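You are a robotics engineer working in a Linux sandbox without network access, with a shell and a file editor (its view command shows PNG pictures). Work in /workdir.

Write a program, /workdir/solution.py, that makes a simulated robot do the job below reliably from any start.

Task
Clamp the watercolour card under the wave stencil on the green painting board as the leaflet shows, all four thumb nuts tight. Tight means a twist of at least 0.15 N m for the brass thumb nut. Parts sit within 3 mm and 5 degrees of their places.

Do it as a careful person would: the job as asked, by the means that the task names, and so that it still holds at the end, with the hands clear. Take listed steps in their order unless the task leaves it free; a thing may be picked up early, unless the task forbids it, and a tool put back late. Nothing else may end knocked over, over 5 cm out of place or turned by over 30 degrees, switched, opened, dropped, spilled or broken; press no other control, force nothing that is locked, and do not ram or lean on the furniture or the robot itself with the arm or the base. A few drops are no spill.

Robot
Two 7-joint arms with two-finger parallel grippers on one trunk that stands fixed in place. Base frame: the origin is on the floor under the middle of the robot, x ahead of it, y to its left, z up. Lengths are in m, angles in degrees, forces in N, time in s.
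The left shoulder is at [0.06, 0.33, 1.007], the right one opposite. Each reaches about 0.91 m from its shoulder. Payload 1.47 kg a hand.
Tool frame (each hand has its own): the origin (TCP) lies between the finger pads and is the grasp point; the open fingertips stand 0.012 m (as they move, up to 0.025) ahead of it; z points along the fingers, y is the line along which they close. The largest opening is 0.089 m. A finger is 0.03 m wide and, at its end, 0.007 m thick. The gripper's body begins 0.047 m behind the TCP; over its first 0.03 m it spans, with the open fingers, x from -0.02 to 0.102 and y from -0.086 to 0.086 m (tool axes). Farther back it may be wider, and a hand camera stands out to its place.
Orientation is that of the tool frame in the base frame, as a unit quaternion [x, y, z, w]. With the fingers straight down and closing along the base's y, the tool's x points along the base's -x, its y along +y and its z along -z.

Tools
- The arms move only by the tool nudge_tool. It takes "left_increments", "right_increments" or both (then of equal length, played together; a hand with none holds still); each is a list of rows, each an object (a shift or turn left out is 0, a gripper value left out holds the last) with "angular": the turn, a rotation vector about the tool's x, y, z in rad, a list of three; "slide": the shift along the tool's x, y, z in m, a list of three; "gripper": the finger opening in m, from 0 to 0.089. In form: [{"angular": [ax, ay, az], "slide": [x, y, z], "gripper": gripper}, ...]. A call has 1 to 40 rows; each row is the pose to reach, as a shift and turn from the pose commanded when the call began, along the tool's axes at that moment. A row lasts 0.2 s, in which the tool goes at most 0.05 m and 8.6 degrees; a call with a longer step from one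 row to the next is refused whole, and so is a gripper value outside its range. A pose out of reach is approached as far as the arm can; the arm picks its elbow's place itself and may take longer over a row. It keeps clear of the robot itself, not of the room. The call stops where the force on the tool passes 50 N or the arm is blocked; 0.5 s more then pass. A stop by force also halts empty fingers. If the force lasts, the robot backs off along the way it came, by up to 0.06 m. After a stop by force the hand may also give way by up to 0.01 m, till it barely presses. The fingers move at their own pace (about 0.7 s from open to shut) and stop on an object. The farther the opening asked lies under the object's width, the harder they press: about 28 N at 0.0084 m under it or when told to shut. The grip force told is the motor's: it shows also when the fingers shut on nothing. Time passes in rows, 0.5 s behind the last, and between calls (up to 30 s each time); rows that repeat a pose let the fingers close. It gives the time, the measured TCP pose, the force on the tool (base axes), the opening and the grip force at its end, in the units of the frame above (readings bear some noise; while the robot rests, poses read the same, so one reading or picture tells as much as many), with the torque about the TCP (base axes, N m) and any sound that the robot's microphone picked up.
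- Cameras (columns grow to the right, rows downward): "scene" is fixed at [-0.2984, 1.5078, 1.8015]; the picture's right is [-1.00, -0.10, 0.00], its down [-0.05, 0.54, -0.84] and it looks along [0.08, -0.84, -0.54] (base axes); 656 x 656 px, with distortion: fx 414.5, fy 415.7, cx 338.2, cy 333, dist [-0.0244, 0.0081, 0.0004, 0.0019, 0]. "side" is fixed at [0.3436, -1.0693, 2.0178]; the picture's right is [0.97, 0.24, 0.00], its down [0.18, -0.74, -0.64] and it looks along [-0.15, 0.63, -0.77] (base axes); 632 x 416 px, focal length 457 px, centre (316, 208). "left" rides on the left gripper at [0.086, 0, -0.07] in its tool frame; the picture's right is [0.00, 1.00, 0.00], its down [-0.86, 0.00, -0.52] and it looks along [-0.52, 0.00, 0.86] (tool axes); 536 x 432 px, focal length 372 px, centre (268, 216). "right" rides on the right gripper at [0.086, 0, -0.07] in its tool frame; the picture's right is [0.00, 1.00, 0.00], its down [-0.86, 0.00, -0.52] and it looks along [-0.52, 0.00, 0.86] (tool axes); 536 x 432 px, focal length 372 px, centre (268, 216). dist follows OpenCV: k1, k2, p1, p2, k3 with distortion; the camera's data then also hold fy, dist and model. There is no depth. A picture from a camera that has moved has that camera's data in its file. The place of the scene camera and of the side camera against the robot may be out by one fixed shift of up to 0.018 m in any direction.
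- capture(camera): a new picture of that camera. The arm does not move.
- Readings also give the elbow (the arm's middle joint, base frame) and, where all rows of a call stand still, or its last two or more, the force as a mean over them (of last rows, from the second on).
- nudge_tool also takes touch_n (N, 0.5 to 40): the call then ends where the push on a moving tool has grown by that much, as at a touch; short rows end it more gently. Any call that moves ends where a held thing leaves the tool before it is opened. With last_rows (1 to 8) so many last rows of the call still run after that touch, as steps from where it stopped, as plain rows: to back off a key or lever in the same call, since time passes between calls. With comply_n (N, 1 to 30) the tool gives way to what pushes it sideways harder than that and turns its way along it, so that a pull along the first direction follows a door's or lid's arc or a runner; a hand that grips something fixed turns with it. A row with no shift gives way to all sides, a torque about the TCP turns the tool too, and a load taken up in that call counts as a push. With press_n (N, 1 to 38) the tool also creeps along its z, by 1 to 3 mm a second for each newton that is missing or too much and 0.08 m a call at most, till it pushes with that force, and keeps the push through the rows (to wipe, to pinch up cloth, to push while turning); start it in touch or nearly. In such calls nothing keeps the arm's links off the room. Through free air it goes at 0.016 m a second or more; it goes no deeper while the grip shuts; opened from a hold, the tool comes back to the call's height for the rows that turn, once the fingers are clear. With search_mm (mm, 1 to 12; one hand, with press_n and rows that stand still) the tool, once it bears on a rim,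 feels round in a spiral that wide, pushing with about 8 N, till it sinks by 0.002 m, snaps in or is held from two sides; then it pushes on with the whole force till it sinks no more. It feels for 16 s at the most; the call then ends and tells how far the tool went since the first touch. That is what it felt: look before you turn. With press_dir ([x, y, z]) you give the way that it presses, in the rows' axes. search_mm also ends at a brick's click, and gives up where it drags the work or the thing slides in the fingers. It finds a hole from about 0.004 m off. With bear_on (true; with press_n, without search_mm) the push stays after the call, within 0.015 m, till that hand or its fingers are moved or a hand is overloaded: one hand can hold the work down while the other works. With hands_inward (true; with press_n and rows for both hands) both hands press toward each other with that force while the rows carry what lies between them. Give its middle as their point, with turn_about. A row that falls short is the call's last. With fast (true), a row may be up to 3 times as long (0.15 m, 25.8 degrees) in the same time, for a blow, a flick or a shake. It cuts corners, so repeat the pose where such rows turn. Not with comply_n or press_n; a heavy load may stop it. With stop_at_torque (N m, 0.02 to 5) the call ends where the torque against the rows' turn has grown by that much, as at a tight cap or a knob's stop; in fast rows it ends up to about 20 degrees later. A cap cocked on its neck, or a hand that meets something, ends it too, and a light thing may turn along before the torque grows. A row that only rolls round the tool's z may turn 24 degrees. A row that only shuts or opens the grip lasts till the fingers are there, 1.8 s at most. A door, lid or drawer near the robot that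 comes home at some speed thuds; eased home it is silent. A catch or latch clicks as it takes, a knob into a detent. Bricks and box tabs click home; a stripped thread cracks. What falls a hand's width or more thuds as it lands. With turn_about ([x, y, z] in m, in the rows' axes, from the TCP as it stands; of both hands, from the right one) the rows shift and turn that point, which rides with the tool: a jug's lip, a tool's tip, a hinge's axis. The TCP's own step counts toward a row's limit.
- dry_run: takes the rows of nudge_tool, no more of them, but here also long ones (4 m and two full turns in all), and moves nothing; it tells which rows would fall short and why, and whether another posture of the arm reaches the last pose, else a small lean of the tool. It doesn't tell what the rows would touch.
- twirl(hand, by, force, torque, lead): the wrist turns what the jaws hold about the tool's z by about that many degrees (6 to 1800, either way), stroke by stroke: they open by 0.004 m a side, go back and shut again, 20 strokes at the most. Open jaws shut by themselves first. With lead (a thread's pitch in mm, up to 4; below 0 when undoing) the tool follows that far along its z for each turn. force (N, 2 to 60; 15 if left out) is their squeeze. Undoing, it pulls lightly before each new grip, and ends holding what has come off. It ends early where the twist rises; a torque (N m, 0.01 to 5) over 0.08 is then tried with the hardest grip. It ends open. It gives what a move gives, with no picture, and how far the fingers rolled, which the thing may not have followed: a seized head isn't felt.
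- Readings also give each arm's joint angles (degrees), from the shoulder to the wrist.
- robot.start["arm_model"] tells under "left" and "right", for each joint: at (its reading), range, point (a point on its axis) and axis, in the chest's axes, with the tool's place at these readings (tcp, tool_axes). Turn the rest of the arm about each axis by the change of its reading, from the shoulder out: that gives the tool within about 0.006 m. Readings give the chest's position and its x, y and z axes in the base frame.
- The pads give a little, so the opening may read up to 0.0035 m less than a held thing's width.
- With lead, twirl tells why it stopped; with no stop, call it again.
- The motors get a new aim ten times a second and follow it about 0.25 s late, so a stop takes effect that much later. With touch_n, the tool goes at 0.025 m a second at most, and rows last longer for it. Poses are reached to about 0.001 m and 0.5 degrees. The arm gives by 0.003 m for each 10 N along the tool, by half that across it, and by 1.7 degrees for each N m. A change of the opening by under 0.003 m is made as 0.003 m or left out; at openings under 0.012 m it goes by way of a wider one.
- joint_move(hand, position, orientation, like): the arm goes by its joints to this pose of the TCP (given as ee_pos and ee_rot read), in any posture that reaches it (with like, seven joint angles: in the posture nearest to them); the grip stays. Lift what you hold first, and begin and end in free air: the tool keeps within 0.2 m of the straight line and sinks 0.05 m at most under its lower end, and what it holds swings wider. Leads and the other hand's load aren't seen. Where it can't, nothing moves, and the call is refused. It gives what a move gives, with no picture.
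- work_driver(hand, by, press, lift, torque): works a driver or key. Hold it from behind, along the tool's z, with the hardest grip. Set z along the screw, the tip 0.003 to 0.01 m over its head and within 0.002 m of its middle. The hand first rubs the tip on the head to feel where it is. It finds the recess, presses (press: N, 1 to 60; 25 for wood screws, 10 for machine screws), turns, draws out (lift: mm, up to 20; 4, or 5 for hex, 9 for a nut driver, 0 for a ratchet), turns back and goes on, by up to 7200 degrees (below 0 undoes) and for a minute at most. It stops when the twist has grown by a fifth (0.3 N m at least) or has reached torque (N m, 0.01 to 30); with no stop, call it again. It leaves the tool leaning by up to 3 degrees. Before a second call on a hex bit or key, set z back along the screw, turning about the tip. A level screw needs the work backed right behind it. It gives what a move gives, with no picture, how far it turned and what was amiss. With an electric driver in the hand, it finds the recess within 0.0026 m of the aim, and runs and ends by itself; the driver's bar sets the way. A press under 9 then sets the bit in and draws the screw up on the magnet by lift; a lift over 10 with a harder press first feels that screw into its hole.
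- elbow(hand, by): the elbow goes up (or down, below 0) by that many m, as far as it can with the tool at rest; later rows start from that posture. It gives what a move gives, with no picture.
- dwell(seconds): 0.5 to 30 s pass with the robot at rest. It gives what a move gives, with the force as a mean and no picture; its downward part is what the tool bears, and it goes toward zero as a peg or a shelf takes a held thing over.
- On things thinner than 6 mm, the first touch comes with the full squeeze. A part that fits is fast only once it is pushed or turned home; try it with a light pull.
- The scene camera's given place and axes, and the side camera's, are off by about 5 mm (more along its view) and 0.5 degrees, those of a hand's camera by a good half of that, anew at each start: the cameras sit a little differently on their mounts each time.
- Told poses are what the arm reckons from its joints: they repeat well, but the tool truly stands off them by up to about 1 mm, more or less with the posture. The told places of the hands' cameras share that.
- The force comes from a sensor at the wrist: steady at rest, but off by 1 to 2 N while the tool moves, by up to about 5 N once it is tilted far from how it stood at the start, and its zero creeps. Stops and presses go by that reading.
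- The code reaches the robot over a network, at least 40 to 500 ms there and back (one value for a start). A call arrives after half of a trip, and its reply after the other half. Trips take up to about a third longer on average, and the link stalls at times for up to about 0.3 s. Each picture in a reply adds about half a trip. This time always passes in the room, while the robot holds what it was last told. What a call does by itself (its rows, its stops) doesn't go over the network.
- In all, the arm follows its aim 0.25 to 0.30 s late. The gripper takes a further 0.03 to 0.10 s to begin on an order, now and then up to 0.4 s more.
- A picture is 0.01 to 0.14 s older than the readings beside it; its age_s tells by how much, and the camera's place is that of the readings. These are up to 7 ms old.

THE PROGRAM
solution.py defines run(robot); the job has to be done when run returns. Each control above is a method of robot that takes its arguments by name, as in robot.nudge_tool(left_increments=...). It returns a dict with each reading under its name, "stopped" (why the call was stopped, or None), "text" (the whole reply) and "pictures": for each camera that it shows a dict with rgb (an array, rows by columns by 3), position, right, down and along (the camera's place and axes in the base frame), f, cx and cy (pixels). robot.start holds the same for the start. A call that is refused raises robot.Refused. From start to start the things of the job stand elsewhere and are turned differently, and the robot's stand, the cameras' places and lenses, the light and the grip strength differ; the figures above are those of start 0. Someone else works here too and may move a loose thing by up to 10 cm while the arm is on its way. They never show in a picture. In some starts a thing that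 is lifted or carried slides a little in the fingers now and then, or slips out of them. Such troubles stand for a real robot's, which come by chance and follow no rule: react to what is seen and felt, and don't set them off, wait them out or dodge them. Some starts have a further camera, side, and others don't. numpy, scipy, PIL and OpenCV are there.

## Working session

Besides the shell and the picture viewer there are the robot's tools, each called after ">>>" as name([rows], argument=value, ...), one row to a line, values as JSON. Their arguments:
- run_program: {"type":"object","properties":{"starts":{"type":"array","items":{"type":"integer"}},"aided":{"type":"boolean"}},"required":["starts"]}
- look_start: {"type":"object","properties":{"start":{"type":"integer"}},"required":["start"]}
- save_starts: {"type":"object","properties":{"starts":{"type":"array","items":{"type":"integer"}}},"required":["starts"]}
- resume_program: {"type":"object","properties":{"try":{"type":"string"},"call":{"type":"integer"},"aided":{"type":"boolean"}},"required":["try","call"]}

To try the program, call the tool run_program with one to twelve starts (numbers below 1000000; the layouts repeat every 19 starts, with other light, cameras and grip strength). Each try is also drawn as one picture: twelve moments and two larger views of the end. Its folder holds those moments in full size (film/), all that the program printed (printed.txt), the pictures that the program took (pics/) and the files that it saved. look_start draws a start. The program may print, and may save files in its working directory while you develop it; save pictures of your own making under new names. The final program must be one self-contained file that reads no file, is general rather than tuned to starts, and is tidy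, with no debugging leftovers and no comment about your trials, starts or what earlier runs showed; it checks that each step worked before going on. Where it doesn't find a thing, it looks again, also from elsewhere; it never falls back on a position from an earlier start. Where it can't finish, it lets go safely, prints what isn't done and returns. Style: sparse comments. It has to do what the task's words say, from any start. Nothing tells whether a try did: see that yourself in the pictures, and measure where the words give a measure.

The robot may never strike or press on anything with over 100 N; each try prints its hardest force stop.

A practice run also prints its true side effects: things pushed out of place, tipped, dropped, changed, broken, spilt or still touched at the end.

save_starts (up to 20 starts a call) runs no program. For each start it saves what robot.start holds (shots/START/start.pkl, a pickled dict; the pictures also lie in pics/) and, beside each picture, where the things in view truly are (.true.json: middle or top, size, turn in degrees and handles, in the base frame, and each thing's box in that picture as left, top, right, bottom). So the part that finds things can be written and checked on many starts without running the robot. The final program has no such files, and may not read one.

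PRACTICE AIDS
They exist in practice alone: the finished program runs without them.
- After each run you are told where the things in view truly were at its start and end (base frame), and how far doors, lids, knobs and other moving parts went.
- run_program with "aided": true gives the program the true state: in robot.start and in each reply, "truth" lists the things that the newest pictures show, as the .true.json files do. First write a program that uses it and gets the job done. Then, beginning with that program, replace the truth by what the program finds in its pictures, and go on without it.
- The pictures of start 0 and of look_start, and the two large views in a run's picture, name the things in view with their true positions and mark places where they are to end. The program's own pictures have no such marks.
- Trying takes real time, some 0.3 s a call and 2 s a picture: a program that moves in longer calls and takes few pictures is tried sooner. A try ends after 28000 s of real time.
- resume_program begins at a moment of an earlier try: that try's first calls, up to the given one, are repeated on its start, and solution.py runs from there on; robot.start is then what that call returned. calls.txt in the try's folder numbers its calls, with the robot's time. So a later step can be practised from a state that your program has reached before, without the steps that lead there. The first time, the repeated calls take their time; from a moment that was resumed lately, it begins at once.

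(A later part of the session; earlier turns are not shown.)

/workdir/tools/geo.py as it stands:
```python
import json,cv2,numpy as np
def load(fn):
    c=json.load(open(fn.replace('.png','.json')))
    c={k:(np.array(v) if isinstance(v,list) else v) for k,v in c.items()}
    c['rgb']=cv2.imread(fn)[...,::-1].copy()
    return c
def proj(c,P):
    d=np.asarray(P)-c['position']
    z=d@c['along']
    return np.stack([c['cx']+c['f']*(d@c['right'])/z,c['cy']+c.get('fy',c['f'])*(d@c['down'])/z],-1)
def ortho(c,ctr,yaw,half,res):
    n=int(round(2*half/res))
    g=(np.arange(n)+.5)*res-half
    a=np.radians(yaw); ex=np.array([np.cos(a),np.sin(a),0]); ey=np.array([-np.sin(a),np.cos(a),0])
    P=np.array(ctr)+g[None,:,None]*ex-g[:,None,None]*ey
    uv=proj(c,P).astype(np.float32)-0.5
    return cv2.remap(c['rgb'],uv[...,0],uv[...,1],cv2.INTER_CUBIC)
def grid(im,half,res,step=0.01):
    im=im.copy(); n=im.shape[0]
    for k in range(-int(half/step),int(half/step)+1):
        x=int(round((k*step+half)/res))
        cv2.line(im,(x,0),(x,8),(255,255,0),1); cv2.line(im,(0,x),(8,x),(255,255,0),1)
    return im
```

View /workdir/view/a.png

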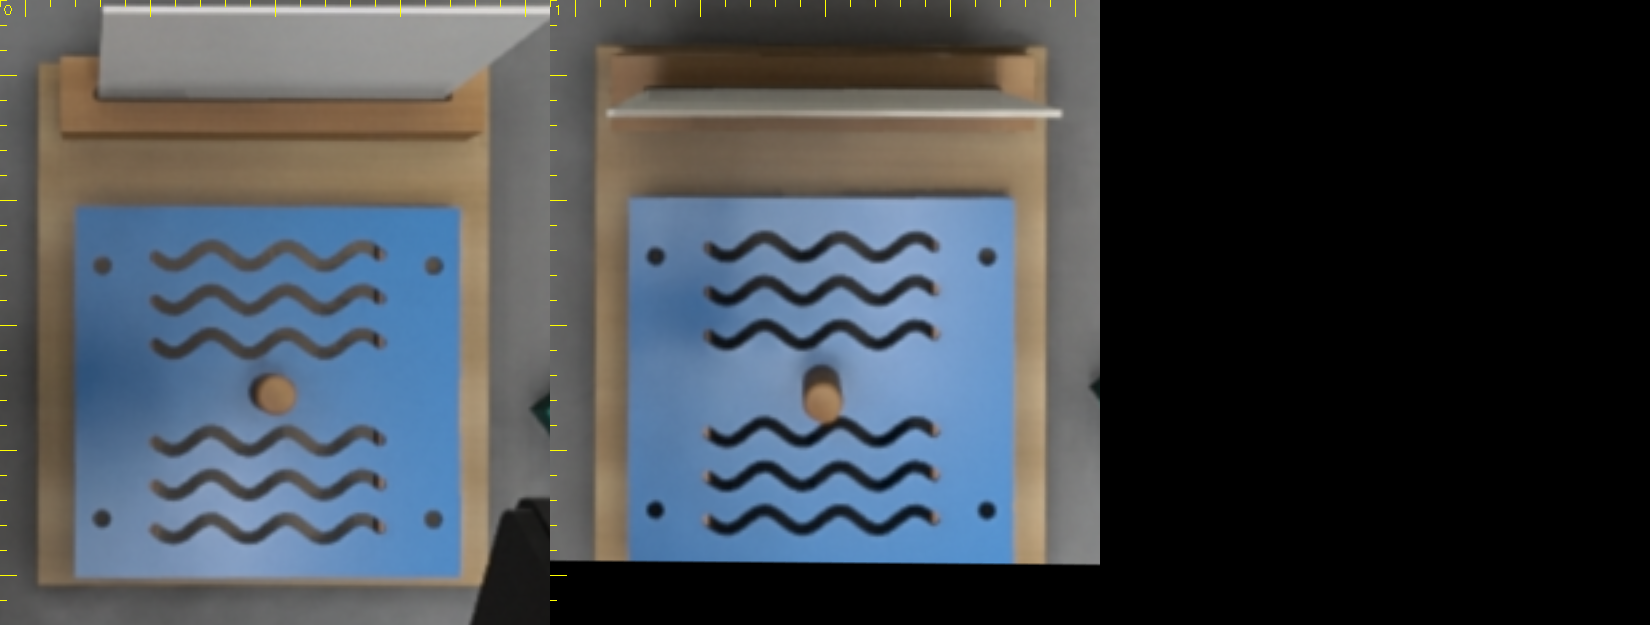

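```bash
cd /workdir && ls -la . src tools && cat src/base.py
```

```text
.:
total 44
drwxr-xr-x  9 agent agent 4096 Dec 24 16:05 .
drwxr-xr-x 22 root  root  4096 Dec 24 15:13 ..
drwxr-xr-x  2 agent agent 4096 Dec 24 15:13 pics
drwxr-xr-x 38 agent agent 4096 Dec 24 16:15 runs
drwxr-xr-x 21 agent agent 4096 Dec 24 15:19 shots
-rw-r--r--  1 agent agent 7658 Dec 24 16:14 solution.py
drwxr-xr-x  2 agent agent 4096 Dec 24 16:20 src
drwxr-xr-x  3 agent agent 4096 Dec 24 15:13 start0
drwxr-xr-x  2 agent agent 4096 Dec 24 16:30 tools
drwxr-xr-x  2 agent agent 4096 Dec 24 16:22 view

src:
total 44
drwxr-xr-x 2 agent agent  4096 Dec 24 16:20 .
drwxr-xr-x 9 agent agent  4096 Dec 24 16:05 ..
-rw-r--r-- 1 agent agent  4834 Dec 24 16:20 base.py
-rw-r--r-- 1 agent agent   538 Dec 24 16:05 dev.py
-rw-r--r-- 1 agent agent   982 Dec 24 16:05 exp1.py
-rw-r--r-- 1 agent agent  2521 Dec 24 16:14 exp2.py
-rw-r--r-- 1 agent agent 14167 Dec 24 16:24 vision.py

tools:
total 68
drwxr-xr-x 2 agent agent 4096 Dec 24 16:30 .
drwxr-xr-x 9 agent agent 4096 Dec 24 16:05 ..
-rw-r--r-- 1 agent agent 3355 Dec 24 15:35 cal1.py
-rw-r--r-- 1 agent agent  649 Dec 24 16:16 ds.py
-rw-r--r-- 1 agent agent 1008 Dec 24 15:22 geo.py
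-rw-r--r-- 1 agent agent 1707 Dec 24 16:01 layouts.py
-rw-r--r-- 1 agent agent 2637 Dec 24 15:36 lib0.py
-rw-r--r-- 1 agent agent 6446 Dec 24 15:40 lib1.py
-rw-r--r-- 1 agent agent  820 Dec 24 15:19 mont.py
-rw-r--r-- 1 agent agent 1649 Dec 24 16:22 off.py
-rw-r--r-- 1 agent agent  534 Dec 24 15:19 summ.py
-rw-r--r-- 1 agent agent  902 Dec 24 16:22 t1.py
-rw-r--r-- 1 agent agent  753 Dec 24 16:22 t2.py
-rw-r--r-- 1 agent agent  890 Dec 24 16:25 t3.py
-rw-r--r-- 1 agent agent 2959 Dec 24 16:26 t4.py
-rw-r--r-- 1 agent agent  946 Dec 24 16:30 t5.py
import cv2
import numpy as np
from scipy import fft
from scipy.ndimage import gaussian_filter1d
from scipy.optimize import least_squares
from scipy.spatial.transform import Rotation

UP = np.array([0.0, 0.0, 1.0])


def unit(v):
    v = np.asarray(v, float)
    return v / np.linalg.norm(v, axis=-1, keepdims=True)


def heading(deg):
    return np.array([np.cos(np.radians(deg)), np.sin(np.radians(deg)), 0.0])


def bearing(v):
    return np.degrees(np.arctan2(v[1], v[0]))


def wrap(deg, period=360):
    return (deg + period / 2) % period - period / 2


def turn(axis, deg):
    return Rotation.from_rotvec(unit(axis) * np.radians(deg)).as_matrix()


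def at_height(p, z):
    return np.array([p[0], p[1], z])


def tool_down(yaw, lean=0.0):
    """Fingers down, the camera looking toward yaw; lean swings the fingers that way."""
    return turn(UP, yaw) @ turn([0, -1, 0], lean) @ np.diag([-1.0, 1.0, -1.0])


def fingertip(width):
    """How far the fingertips stand ahead of the TCP at this opening."""
    return np.interp(width, (0, 0.018, 0.026, 0.04, 0.06, 0.089), (0.0246, 0.0256, 0.0252, 0.0244, 0.0214, 0.0125))


class Arm:
    def __init__(self, robot, hand):
        self.robot, self.hand = robot, hand
        model = robot.start["arm_model"][hand]
        chest = np.array(robot.start["chest position"])
        self.at, self.range = np.array(model["at"]), np.array(model["range"])
        self.points, self.axes = chest + model["point"], unit(model["axis"])
        self.tcp, self.tcp_axes = chest + model["tcp"], np.array(model["tool_axes"]).T
        self.shoulder = self.points[0]
        self.side = np.sign(self.shoulder[1])
        self.mount = np.zeros(6)
        self.read(robot.start)

    def read(self, reply):
        self.reply = reply
        self.p = np.array(reply[self.hand + "_ee_pos"])
        self.R = Rotation.from_quat(reply[self.hand + "_ee_rot"]).as_matrix()
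        self.q = np.array(reply[self.hand + "_joint angles"])
        self.force = np.array(reply[self.hand + "_contact_force"])
        self.width = reply[self.hand + "_gripper_width"]
        return reply["stopped"]

    def forward(self, q):
        R, t, axes, points = np.eye(3), np.zeros(3), [], []
        turns = Rotation.from_rotvec(self.axes * np.radians(q - self.at)[:, None]).as_matrix()
        for axis, point, T in zip(self.axes, self.points, turns):
            axes.append(R @ axis)
            points.append(R @ point + t)
            R, t = R @ T, t + R @ (point - T @ point)
        p = R @ self.tcp + t
        return p, R @ self.tcp_axes, np.vstack([np.cross(axes, p - points).T, np.transpose(axes)])

    def slack(self, p, R):
        """How much farther the arm could stretch at this pose."""
        v = self.shoulder - (p - 0.247 * R[:, 2])
        along = v @ R[:, 2]
        return 0.649 - np.hypot(along, np.sqrt(max(v @ v - along**2, 0)) - 0.076)

    def posture(self, p, R):
        """Joint angles with the elbow up, or None."""
        if self.slack(p, R) < 0.004:
            return None
        azimuth = bearing(p - 0.247 * R[:, 2] - self.shoulder)
        q = np.array([azimuth * self.axes[0, 2], 20, 0, 100, 0, 60, 0.0])
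        free = [0, 1, 3, 4, 5, 6]
        for _ in range(40):
            p1, R1, J = self.forward(q)
            error = np.r_[p - p1, Rotation.from_matrix(R @ R1.T).as_rotvec()]
            if np.abs(error).max() < 1e-4:
                q = wrap(q)
                inside = (q > self.range[:, 0] + 5) & (q < self.range[:, 1] - 5)
                return q if inside.all() else None
            J = J[:, free]
            step = np.degrees(np.linalg.solve(J.T @ J + 1e-4 * np.eye(6), J.T @ error))
            q[free] += step / max(1, np.abs(step).max() / 30)
        return None

    def rows(self, rows, **options):
        return self.read(self.robot.nudge_tool(**{self.hand + "_increments": rows}, **options))

    def slide(self, p, R=None, grip=None, step=0.04, hold=1, **options):
        """Go straight to a pose."""
        shift = self.R.T @ (p - self.p)
        spin = np.zeros(3) if R is None else Rotation.from_matrix(self.R.T @ R).as_rotvec()
        n = int(np.ceil(max(np.linalg.norm(shift) / step, np.linalg.norm(spin) / 0.13, 1)))
        n = min(n, 40 - hold)
        rows = [{"slide": (shift * k / n).tolist(), "angular": (spin * k / n).tolist()}
                for k in [*range(1, n + 1)] + [n] * hold]
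        if grip is not None:
            rows[0]["gripper"] = float(grip)
        return self.rows(rows, **options)

    def grip(self, width):
        return self.rows([{"gripper": float(width)}] * 2)

    def swing(self, p, R):
        q = self.posture(p, R)
        return self.read(self.robot.joint_move(hand=self.hand, position=p.tolist(),
                         orientation=Rotation.from_matrix(R).as_quat().tolist(), like=q.tolist()))
```

```bash
cd /workdir && cat src/vision.py && cat src/dev.py
```

```text
class View:
    """One picture of a hand camera, with the fingers masked out."""

    def __init__(self, arm, picture, p, R, width):
        self.arm, self.p, self.R, self.width = arm, p, R, width
        self.rgb = picture["rgb"].astype(np.float32)
        self.f, self.centre = picture["f"], np.array([picture["cx"], picture["cy"]]) - 0.5
        self.told_place = np.array(picture["position"])
        told = np.column_stack([picture["right"], picture["down"], picture["along"]])
        self.told_axes = Rotation.from_matrix(told).as_matrix()
        self.cache = {}
        self.free = np.ones(self.rgb.shape[:2], np.float32)
        sections = ((0.013, 0.010, fingertip(width) + 0.002), (0.018, 0.022, -0.015), (0.022, 0.05, -0.045))
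        for side in (-1, 1):
            corners = [(sx * x, side * (width / 2 + y), z)
                       for x, thick, z in sections for sx in (-1, 1) for y in (-0.001, thick)]
            self.hide(p + corners @ R.T)

    def hide(self, corners):
        hull = cv2.convexHull(self.project(corners).astype(np.int32))
        cv2.fillConvexPoly(self.free, hull, 0)

    def pose(self, mount=None):
        mount = self.arm.mount if mount is None else mount
        return (self.told_place + self.told_axes @ mount[3:],
                self.told_axes @ Rotation.from_rotvec(mount[:3]).as_matrix())

    def project(self, points, mount=None):
        place, axes = self.pose(mount)
        d = (points - place) @ axes
        return d[..., :2] / np.maximum(d[..., 2:], 0.01) * self.f + self.centre

    @staticmethod
    def pick(image, uv):
        uv = np.atleast_3d(uv).astype(np.float32) if uv.ndim == 3 else uv[None].astype(np.float32)
        return cv2.remap(image, uv, None, cv2.INTER_LINEAR)

    def colours(self, points, blur=1.0):
        """Colours at a grid of points, the table's grey being 1, and which of them are in view."""
        uv = self.project(points)
        image = cv2.GaussianBlur(self.rgb, (0, 0), blur) / self.arm.grey
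        return self.pick(image, uv), self.pick(self.free, uv) > 0.99

    def edges(self, blur):
        if blur not in self.cache:
            self.cache[blur] = edge_tensor(self.rgb / self.arm.grey, blur)
        return self.cache[blur]


def edge_tensor(image, blur):
    """Colour gradient tensor (xx, xy, yy), scaled to about 1 on the crest of any clear edge."""
    smooth = cv2.GaussianBlur(np.sqrt(image + 0.05), (0, 0), blur)
    gx, gy = (cv2.Scharr(smooth, -1, *order) / 32 for order in ((1, 0), (0, 1)))
    tensor = np.dstack([(gx * gx).sum(2), (gx * gy).sum(2), (gy * gy).sum(2)])
    size = 2 * int(1.5 * blur + 0.5) + 1
    crest = cv2.dilate(tensor[..., 0] + tensor[..., 2], np.ones((size, size), np.uint8))
    crest = cv2.GaussianBlur(crest, (0, 0), blur)
    return tensor / (crest + (0.025 / blur) ** 2)[..., None]


def green(c):
    return (c[..., 1] > 1.25 * c[..., 0]) & (c[..., 1] > c[..., 2])


def blue(c):
    return (c[..., 2] > 1.25 * c[..., 0]) & (c[..., 2] > 1.1 * c[..., 1])


def wood(c):
    return (c[..., 0] > 1.3 * c[..., 2]) & (c[..., 0] > 1.08 * c[..., 1])


def brass(c):
    return (c[..., 1] > 1.8 * c[..., 2]) & (c[..., 0] > c[..., 1]) | (c[..., 1] > 1.75)


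def neutral(c):
    return c.max(-1) < 1.3 * c.min(-1)


def white(c):
    return neutral(c) & (c.min(-1) > 1.2)


class Shape:
    """A thing's edges, from the middle of its underside; an edge shows if one of its two faces does."""

    def __init__(self, size, colour, patch, period=180):
        self.size, self.colour, self.period = np.array(size), colour, period
        self.patch = np.array(patch, float)
        self.edge = np.zeros((0, 4, 3))

    def line(self, a, b, faces, count):
        a, b = np.array(a, float), np.array(b, float)
        rows = [(a + (b - a) * t, unit(b - a), *faces) for t in (np.arange(count) + 0.5) / count]
        self.edge = np.concatenate([self.edge, rows])
        return self

    def ring(self, centre, radius, face, count, wall=True):
        for out in map(heading, np.arange(count) * 360 / count):
            row = (centre + radius * out, np.cross(UP, out), face * UP, out if wall else face * UP)
            self.edge = np.concatenate([self.edge, [row]])
        return self

    def rim(self, z, face, counts):
        for axis, count in enumerate(counts):
            along, out = np.eye(3)[axis], np.eye(3)[1 - axis]
            for side in (-1, 1):
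                middle = side * out * self.size / 2 + z * UP
                half = along * self.size / 2
                self.line(middle - half, middle + half, (face * UP, side * out), count)
        return self

    def holes(self, centres, radius, z, face, count):
        for centre in centres:
            self.ring(at_height(centre, z), radius, face, count, wall=False)
        return self


def patch(xs, ys, z):
    return [(x, y, z) for x in xs for y in ys]


STUDS = np.array(patch((-0.068, 0.068), (-0.052, 0.052), 0))
BAR_HOLES = np.array(patch([0], (-0.052, 0.052), 0))

BOARD = Shape((0.19, 0.2, 0.018), green, patch((-0.082, 0.082), (-0.07, 0, 0.07), 0.018), 90)
BOARD.rim(0.018, 1, (16, 16))
PLATE = Shape((0.18, 0.19, 0.008), wood, patch((-0.08, 0, 0.08), (-0.085, 0, 0.085), 0.008))
PLATE.rim(0.008, 1, (16, 16)).rim(0, -1, (4, 4))
STENCIL = Shape((0.158, 0.152, 0.002), blue, patch((-0.055, 0.055), (-0.068, -0.03, 0.03, 0.068), 0.002))
STENCIL.rim(0.002, 1, (14, 14)).holes(STUDS, 0.0035, 0.002, 1, 12)
BAR = Shape((0.018, 0.144, 0.01), neutral, patch([0], np.linspace(-0.04, 0.04, 5), 0.01))
BAR.rim(0.01, 1, (5, 14)).rim(0, -1, (3, 8)).holes(BAR_HOLES, 0.0038, 0.01, 1, 12)
NUT = Shape((0.0255, 0.0255, 0.014), brass, [0.008 * heading(a) + 0.012 * UP for a in range(0, 360, 60)], 1)
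NUT.ring(0.014 * UP, 0.0126, 1, 32).ring(0.004 * UP, 0.0126, -1, 24).holes([UP], 0.0038, 0.014, 1, 16)


class Thing:
    def __init__(self, shape, p, R, score=0.0):
        self.shape, self.p, self.R, self.score = shape, np.array(p, float), R, score

    @property
    def yaw(self):
        return bearing(self.R[:, 0])

    @property
    def tilt(self):
        return np.degrees(np.arccos(min(self.R[2, 2], 1)))

    @property
    def middle(self):
        return self.world(self.shape.size * UP / 2)

    def world(self, points):
        return self.p + np.asarray(points) @ self.R.T


def match(shape, places, turns, views, blur):
    """For many poses at once: the edge support of the visible model points, and their number."""
    points, tangents, face_a, face_b = (shape.edge[:, i] @ turns.transpose(0, 2, 1) for i in range(4))
    points = points + places[:, None]
    support, count = np.zeros(len(places)), np.zeros(len(places))
    for view in views:
        place, axes = view.pose()
        ray = place - points
        facing = np.maximum((face_a * ray).sum(-1), (face_b * ray).sum(-1)) / np.linalg.norm(ray[0, 0])
        d, t = -ray @ axes, tangents @ axes
        xy = d[..., :2] / np.maximum(d[..., 2:], 0.01)
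        tx, ty = np.moveaxis(t[..., :2] - xy * t[..., 2:], -1, 0)
        uv = xy * view.f + view.centre
        xx, xy, yy = np.moveaxis(view.pick(view.edges(blur), uv), -1, 0)
        across = (xx * ty * ty - 2 * xy * tx * ty + yy * tx * tx) / (tx * tx + ty * ty + 1e-9)
        weight = np.clip(facing / 0.2, 0, 1) * view.pick(view.free, uv)
        support += (weight * across).sum(1)
        count += weight.sum(1)
    return support, count


def seen_in(thing, views):
    uv = [view.project(thing.world(thing.shape.edge[:, 0])) for view in views]
    return [view for view, at in zip(views, uv) if view.pick(view.free, at).mean() > 0.3]


def refine(thing, views, spread, blurs=(2.5, 1.0), prior=0.0):
    """The best pose near a guess; spread holds the doubt in x, y, z (m) and about them (degrees)."""
    views = seen_in(thing, views)
    if not views:
        return Thing(thing.shape, thing.p, thing.R)
    rng = np.random.default_rng(0)
    scale = np.r_[spread[:3], np.radians(spread[3:])]
    mean, cov = np.zeros(6), np.eye(6)

    def poses(draws):
        turns = thing.R @ Rotation.from_rotvec(draws[:, 3:] * scale[3:]).as_matrix()
        pivot = thing.shape.size * UP / 2
        return thing.middle + draws[:, :3] * scale[:3] @ thing.R.T - turns @ pivot, turns

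    for blur in blurs:
        for _ in range(7):
            draws = rng.multivariate_normal(mean, cov, 160)
            draws[0] = mean
            support, count = match(thing.shape, *poses(draws), views, blur)
            merit = (support - 0.35 * count) / len(thing.shape.edge) - prior * (draws**2).sum(1)
            best = draws[np.argsort(-merit)[:20]]
            cov = 0.2 * cov + 0.8 * (best - mean).T @ (best - mean) / len(best) + 1e-6 * np.eye(6)
            mean = best.mean(0)
    places, turns = poses(mean[None])
    support, count = match(thing.shape, places, turns, views, 1.0)
    return Thing(thing.shape, places[0], turns[0], support[0] / (count[0] + 5))


def colour_share(thing, views):
    points = thing.world(thing.shape.patch)[None]
    hits = [thing.shape.colour(c[seen]) for c, seen in (view.colours(points) for view in views)]
    hits = np.concatenate(hits)
    return hits.mean() if len(hits) else 0.0


def plan_grid(low, high, z, cell):
    xs, ys = np.arange(low[0], high[0], cell), np.arange(low[1], high[1], cell)
    return np.dstack([*np.meshgrid(xs, ys), np.full((len(ys), len(xs)), z)])


def proposals(shape, views, z, area, count):
    """Level poses at which the shape's top outline fits the pictures best, laid flat at height z."""
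    cell = 0.002
    grid = plan_grid(*area, z + shape.size[2], cell)
    field, tint, cover = np.zeros(grid.shape[:2], complex), np.zeros(grid.shape[:2]), 0.3
    for view in views:
        pixel = np.linalg.norm(view.pose()[0][2] - z) / view.f
        colours, seen = view.colours(grid, max(0.6, 0.4 * cell / pixel))
        seen = cv2.erode(seen.astype(np.uint8), np.ones((5, 5), np.uint8))
        xx, xy, yy = np.moveaxis(edge_tensor(colours, 0.9), -1, 0)
        field += seen * (xx - yy + 2j * xy)
        tint += seen * shape.colour(colours)
        cover = cover + seen
    size = [cv2.getOptimalDFTSize(n + 80) for n in field.shape]
    field, tint = fft.fft2((field / cover).astype(np.complex64), size), fft.rfft2(tint / cover, size)
    top = shape.edge[(shape.edge[:, 2, 2] > 0.9)]
    yaws = np.arange(0, shape.period, 2.5)
    fits = []
    for yaw in yaws:
        edge = top @ turn(UP, yaw).T
        outline, inside = np.zeros(size, np.complex64), np.zeros(size, np.float32)
        spots = tuple(np.round(-edge[:, 0, 1::-1] / cell).astype(int).T)
        np.add.at(outline, spots, -(edge[:, 1, 0] - 1j * edge[:, 1, 1]) ** 2 / len(edge))
        spots = tuple(np.round(-(shape.patch @ turn(UP, yaw).T)[:, 1::-1] / cell).astype(int).T)
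        np.add.at(inside, spots, 1 / len(shape.patch))
        fit = fft.ifft2(field * fft.fft2(outline)).real * fft.irfft2(tint * fft.rfft2(inside), size)
        fits.append(fit[:grid.shape[0], :grid.shape[1]].astype(np.float32))
    best, which = np.max(fits, 0), np.argmax(fits, 0)
    found = []
    for _ in range(count):
        i, j = np.unravel_index(best.argmax(), best.shape)
        if best[i, j] < 0.04:
            break
        found.append(Thing(shape, at_height(grid[i, j], z), turn(UP, yaws[which[i, j]]), best[i, j]))
        cv2.circle(best, (j, i), 8, 0, -1)
    return found


def ruler_points():
    side = [(s * 0.0888, t, 0, 0, 1, 0) for s in (-1, 1) for t in np.arange(-0.092, 0.0921, 0.0015)]
    ends = [(t, s * 0.094, 0, 1, 0, 0) for s in (-1, 1) for t in np.arange(-0.087, 0.0871, 0.0015)]
    return np.array(side + ends).reshape(-1, 2, 3) + [[0, 0, BOARD.size[2]], [0, 0, 0]]


RULER = ruler_points()


def ruler_marks(view, board, mount, reach):
    """Where the board's yellow frame line crosses the normals of its expected image."""
    uv = view.project(board.world(RULER[:, 0]), mount)
    along = unit(view.project(board.world(RULER[:, 0] + 0.001 * RULER[:, 1]), mount) - uv)
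    normal = along[:, ::-1] * [-1, 1]
    steps = np.arange(-reach - 4, reach + 4.01, 0.5)
    probes = uv[:, None] + steps[:, None] * normal[:, None]
    red, grn, blu = np.moveaxis(view.pick(view.rgb / view.arm.grey, probes), -1, 0)
    ridge = -gaussian_filter1d(red - 0.5 * blu, 2.4, axis=1, order=2)
    ridge[(grn < 1.12 * blu) | (grn < 0.9 * red) | (view.pick(view.free, probes) < 0.99)] = -1
    ridge[:, :8] = ridge[:, -8:] = -1
    i, k = np.arange(len(uv)), np.clip(ridge.argmax(1), 1, len(steps) - 2)
    before, peak, after = ridge[i, k - 1], ridge[i, k], ridge[i, k + 1]
    good = (peak > 0.003) & (before > 0) & (after > 0)
    offset = steps[k] + 0.25 * (before - after) / np.where(good, before - 2 * peak + after - 1e-9, -1)
    return i[good], (uv + normal * offset[:, None])[good], normal[good]


def fit_board(board, views, reaches=(8, 4, 2), calibrate=False):
    """The board's place from its frame line; to calibrate, the camera's mount is fitted too."""
    scale = np.array([0.01, 0.01, 3.0, 0.005, 0.005, 0.005, 0.003, 0.003, 0.005])

    def unpack(x):
        placed = Thing(BOARD, board.p + [x[0], x[1], 0], turn(UP, board.yaw + x[2]))
        return placed, x[3:] if calibrate else None

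    def misfit(x):
        placed, mount = unpack(x)
        points = placed.world(RULER[:, 0])
        return np.concatenate([((view.project(points[i], mount) - at) * normal).sum(1)
                               for view, (i, at, normal) in zip(views, marks)])

    def cost(x, soft):
        errors = misfit(x)
        return np.r_[np.sign(errors) * soft * np.sqrt(np.log1p((errors / soft) ** 2)), x / scale[:len(x)]]

    x = np.r_[0, 0, 0, views[0].arm.mount] if calibrate else np.zeros(3)
    for reach in reaches:
        marks = [ruler_marks(view, *unpack(x), reach) for view in views]
        x = least_squares(cost, x, x_scale=scale[:len(x)], args=(max(0.3, reach / 6),), max_nfev=30).x
    placed, mount = unpack(x)
    expected = sum(view.pick(view.free, view.project(placed.world(RULER[:, 0]), mount)).sum() for view in views)
    placed.score = (np.abs(misfit(x)) < 0.8).sum() / (expected + 60)
    if calibrate:
        views[0].arm.mount = mount
    return placed
import builtins as _b, time as _t, pickle as _pk
_log=open('log.txt','w')
def log(*a): _b.print(*a,file=_log,flush=True)
np.set_printoptions(suppress=True,linewidth=220,precision=4)
def truth(rep,name): return [t for t in rep.get('truth',[]) if name in t['name']]
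def show(s,tag=''):
    log(tag,s.hand,'t',s.reply['time_s'],'p',s.p,'yaw %.1f tilt %.1f'%(np.degrees(np.arctan2(-s.R[1,0],-s.R[0,0])),np.degrees(np.arccos(min(1,-s.R[2,2])))),'F',s.force,'w',s.width,'q',s.q.round(0),(s.reply['stopped'] or '')[:90],s.reply.get('sound',''))
```

```bash
cd /workdir && cat src/exp2.py && cat tools/ds.py tools/off.py && cat tools/t5.py
```

```text
def run(robot):
    L,R=Arm(robot,'left'),Arm(robot,'right')
    rng=np.random.default_rng(int(abs(L.p[0])*1e4))
    T={}; shots=[]
    def snap(A,tag):
        r=robot.capture(camera=A.hand)
        for t in r['truth']: T[(t['name'],tuple(np.round(t['centre'],2)))]=t
        shots.append(dict(tag=tag,hand=A.hand,p=A.p,R=A.R,width=A.width,pic=r['pictures'][A.hand]))
    def things(n): return [t for t in T.values() if n in t['name']]
    def reach(A,p,Rr):
        p=np.array(p,float)
        for k in range(30):
            if A.posture(p,Rr) is not None: return p
            p=p+0.01*unit(at_height(A.shoulder-p,0))
    def aim(A,pt,yaw,dist,lean,tag):
        Rr=tool_down(yaw,lean); d=Rr@np.array([-np.sin(np.radians(22)),0,np.cos(np.radians(22))])
        p=reach(A,np.array(pt)-dist*d-Rr@[.086,0,-.07],Rr)
        if p is None: log('no',tag); return
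        A.swing(p,Rr); snap(A,tag)
    for A,seq in ((R,[(.56,-.42),(.72,-.36),(.72,-.12),(.56,-.18),(.58,.02)]),(L,[(.56,.3),(.70,.24),(.6,.05)])):
        if A is R: L.swing(np.array([.45,.4,1.08]),tool_down(180))
        for x,y in seq:
            A.swing(np.array([x,y,1.06]),tool_down(180,-31)); snap(A,'survey')
        b=np.array(things('green')[0]['centre']); az=bearing(b-A.shoulder)
        for dy,dist,lean in ((180,.24,-15),(80,.2,0),(-80,.22,0)):
            aim(A,b,az+dy,dist,lean,'board')
        if A is R:
            for t in things('brass'):
                c=np.array(t['centre']); az=bearing(c-A.shoulder); far=np.linalg.norm((c-A.shoulder)[:2])>.69
                aim(A,c+np.r_[rng.normal(0,.004,2),0],az+180+(0 if far else rng.uniform(-120,120)),.16,-25 if far else 0,'nut')
            for t in things('clamp bar'):
                c=np.array(t['centre']); az=bearing(c-A.shoulder)
                aim(A,c,az+180+wrap(t['yaw']+90-az,180),.19,0,'bar')
            A.swing(np.array([.45,-.4,1.05]),tool_down(180))
        else:
            c=np.array(things('stencil')[0]['centre']) if False else np.array(things('wave')[0]['centre'])
            aim(A,c,-90,.22,0,'stencil')
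            c=np.array(things('card')[0]['centre'])
            A.swing(np.array([.55,.25,1.0]),tool_down(-90))
            aim(A,c,-35,.26,20,'card'); A.swing(np.array([.55,.25,1.0]),tool_down(180)); aim(A,c,35,.26,20,'card')
            A.swing(np.array([.55,.25,1.0]),tool_down(90))
            p=reach(A,at_height(c,.95),tool_down(90)); A.swing(p,tool_down(90)); snap(A,'card')
    _pk.dump(dict(shots=shots,things=list(T.values())),open('data.pkl','wb'))
import pickle,glob,re,numpy as np,sys
sys.path.insert(0,'/workdir/tools')
def files(): return sorted(glob.glob('/workdir/runs/01[456]_*/data.pkl'),key=lambda f:int(re.findall(r'start(\d+)',f)[0])%19)
def each(sel=None):
    for f in files():
        n=int(re.findall(r'start(\d+)',f)[0])
        if sel and n%19 not in sel: continue
        d=pickle.load(open(f,'rb')); d['n']=n%19
        T=[]
        for t in d['things']:
            if not any(u['name']==t['name'] and np.linalg.norm(np.subtract(u['centre'],t['centre']))<.005 for u in T): T.append(t)
        d['things']=T; d['of']=lambda k,T=T:[t for t in T if k in t['name']]
        yield d
import sys,time; sys.path.insert(0,'/workdir/tools')
from ds import *; from mont import mont
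exec(open('/workdir/src/base.py').read()+open('/workdir/src/vision.py').read())
np.set_printoptions(suppress=True,linewidth=220,precision=4)
class FA:
    def __init__(s,h): s.hand=h; s.mount=np.zeros(6); s.grey=np.ones(3,np.float32)
def views(d):
    arms={h:FA(h) for h in('left','right')}; V=[]
    for s in d['shots']:
        v=View(arms[s['hand']],s['pic'],s['p'],s['R'],s['width']); v.tag=s['tag']; V.append(v)
    for a in arms.values():
        px=np.concatenate([v.rgb[::4,::4][v.free[::4,::4]>0] for v in V if v.arm is a and v.tag=='survey'])
        g=np.median(px,0)
        for k in range(3):
            c=px/g; g=np.median(px[(c.max(1)<1.15*c.min(1))&(abs(np.log(c.mean(1)+1e-3))<.35)],0)
        a.grey=g.astype(np.float32)
    return arms,V
def sel(V,h,*tags): return [v for v in V if v.arm.hand==h and v.tag in tags]
def draw(v,things,sc=1):
    im=cv2.resize(v.rgb[...,::-1].astype(np.uint8),None,fx=sc,fy=sc,interpolation=cv2.INTER_CUBIC)
    for t in things:
        P=t.world(t.shape.edge[:,0]); ray=v.pose()[0]-P
        vis=np.maximum((t.shape.edge[:,2]@t.R.T*ray).sum(1),(t.shape.edge[:,3]@t.R.T*ray).sum(1))>0
        for u in v.project(P)[vis]: cv2.circle(im,tuple(np.round(((u+.5)*sc-.5)*16).astype(int).tolist()),16,(255,0,255),-1,cv2.LINE_AA,4)
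    return im
def calibrated(d):
    arms,V=views(d); cal=pickle.load(open('/workdir/view/cal.pkl','rb'))
    for h in arms: arms[h].mount=cal[d['n'],h]
    return arms,V
def near(T,p): return min(T,key=lambda t:np.linalg.norm(np.array(t['centre'])-p))
AREA=((.35,-.65),(1.0,.5))
from off import *
d=next(each([2])); arms,V=calibrated(d); t=d['of']('stencil rest')[0]; ims=[]
b=Thing(PLATE,at_height(t['centre'],.74),turn(UP,t['yaw']))
def orth(v,z):
    g=plan_grid((-.11,-.12),(.11,.13),z,.0004); c,_=v.colours(b.world(g),.5); im=(c[::-1,:,::-1]*110).clip(0,255).astype(np.uint8).copy()
    for k in range(0,630,25): cv2.line(im,(k,0),(k,6+10*(k%125==25)),(0,255,255),1); cv2.line(im,(0,k),(6+10*(k%125==75),k),(0,255,255),1)
    return im
vs=sel(V,'left','survey'); ims=[orth(vs[0],.028),orth(vs[1],.028)]
import geo
for f in sorted(glob.glob('/workdir/runs/01[01]_start2/pics/*_left.png')):
    c=geo.load(f); v=View(arms['left'],c,np.zeros(3),np.eye(3),.089); v.free[:]=1
    g=plan_grid((-.09,-.1),(.09,.08),.016,.004); col,seen=v.colours(b.world(g)); 
    if (wood(col)&seen).mean()>.55: print(f,(wood(col)&seen).mean()); best=v
try: ims.append(orth(best,.016))
except NameError: pass
mont(ims,3,'/workdir/view/a.png')
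```

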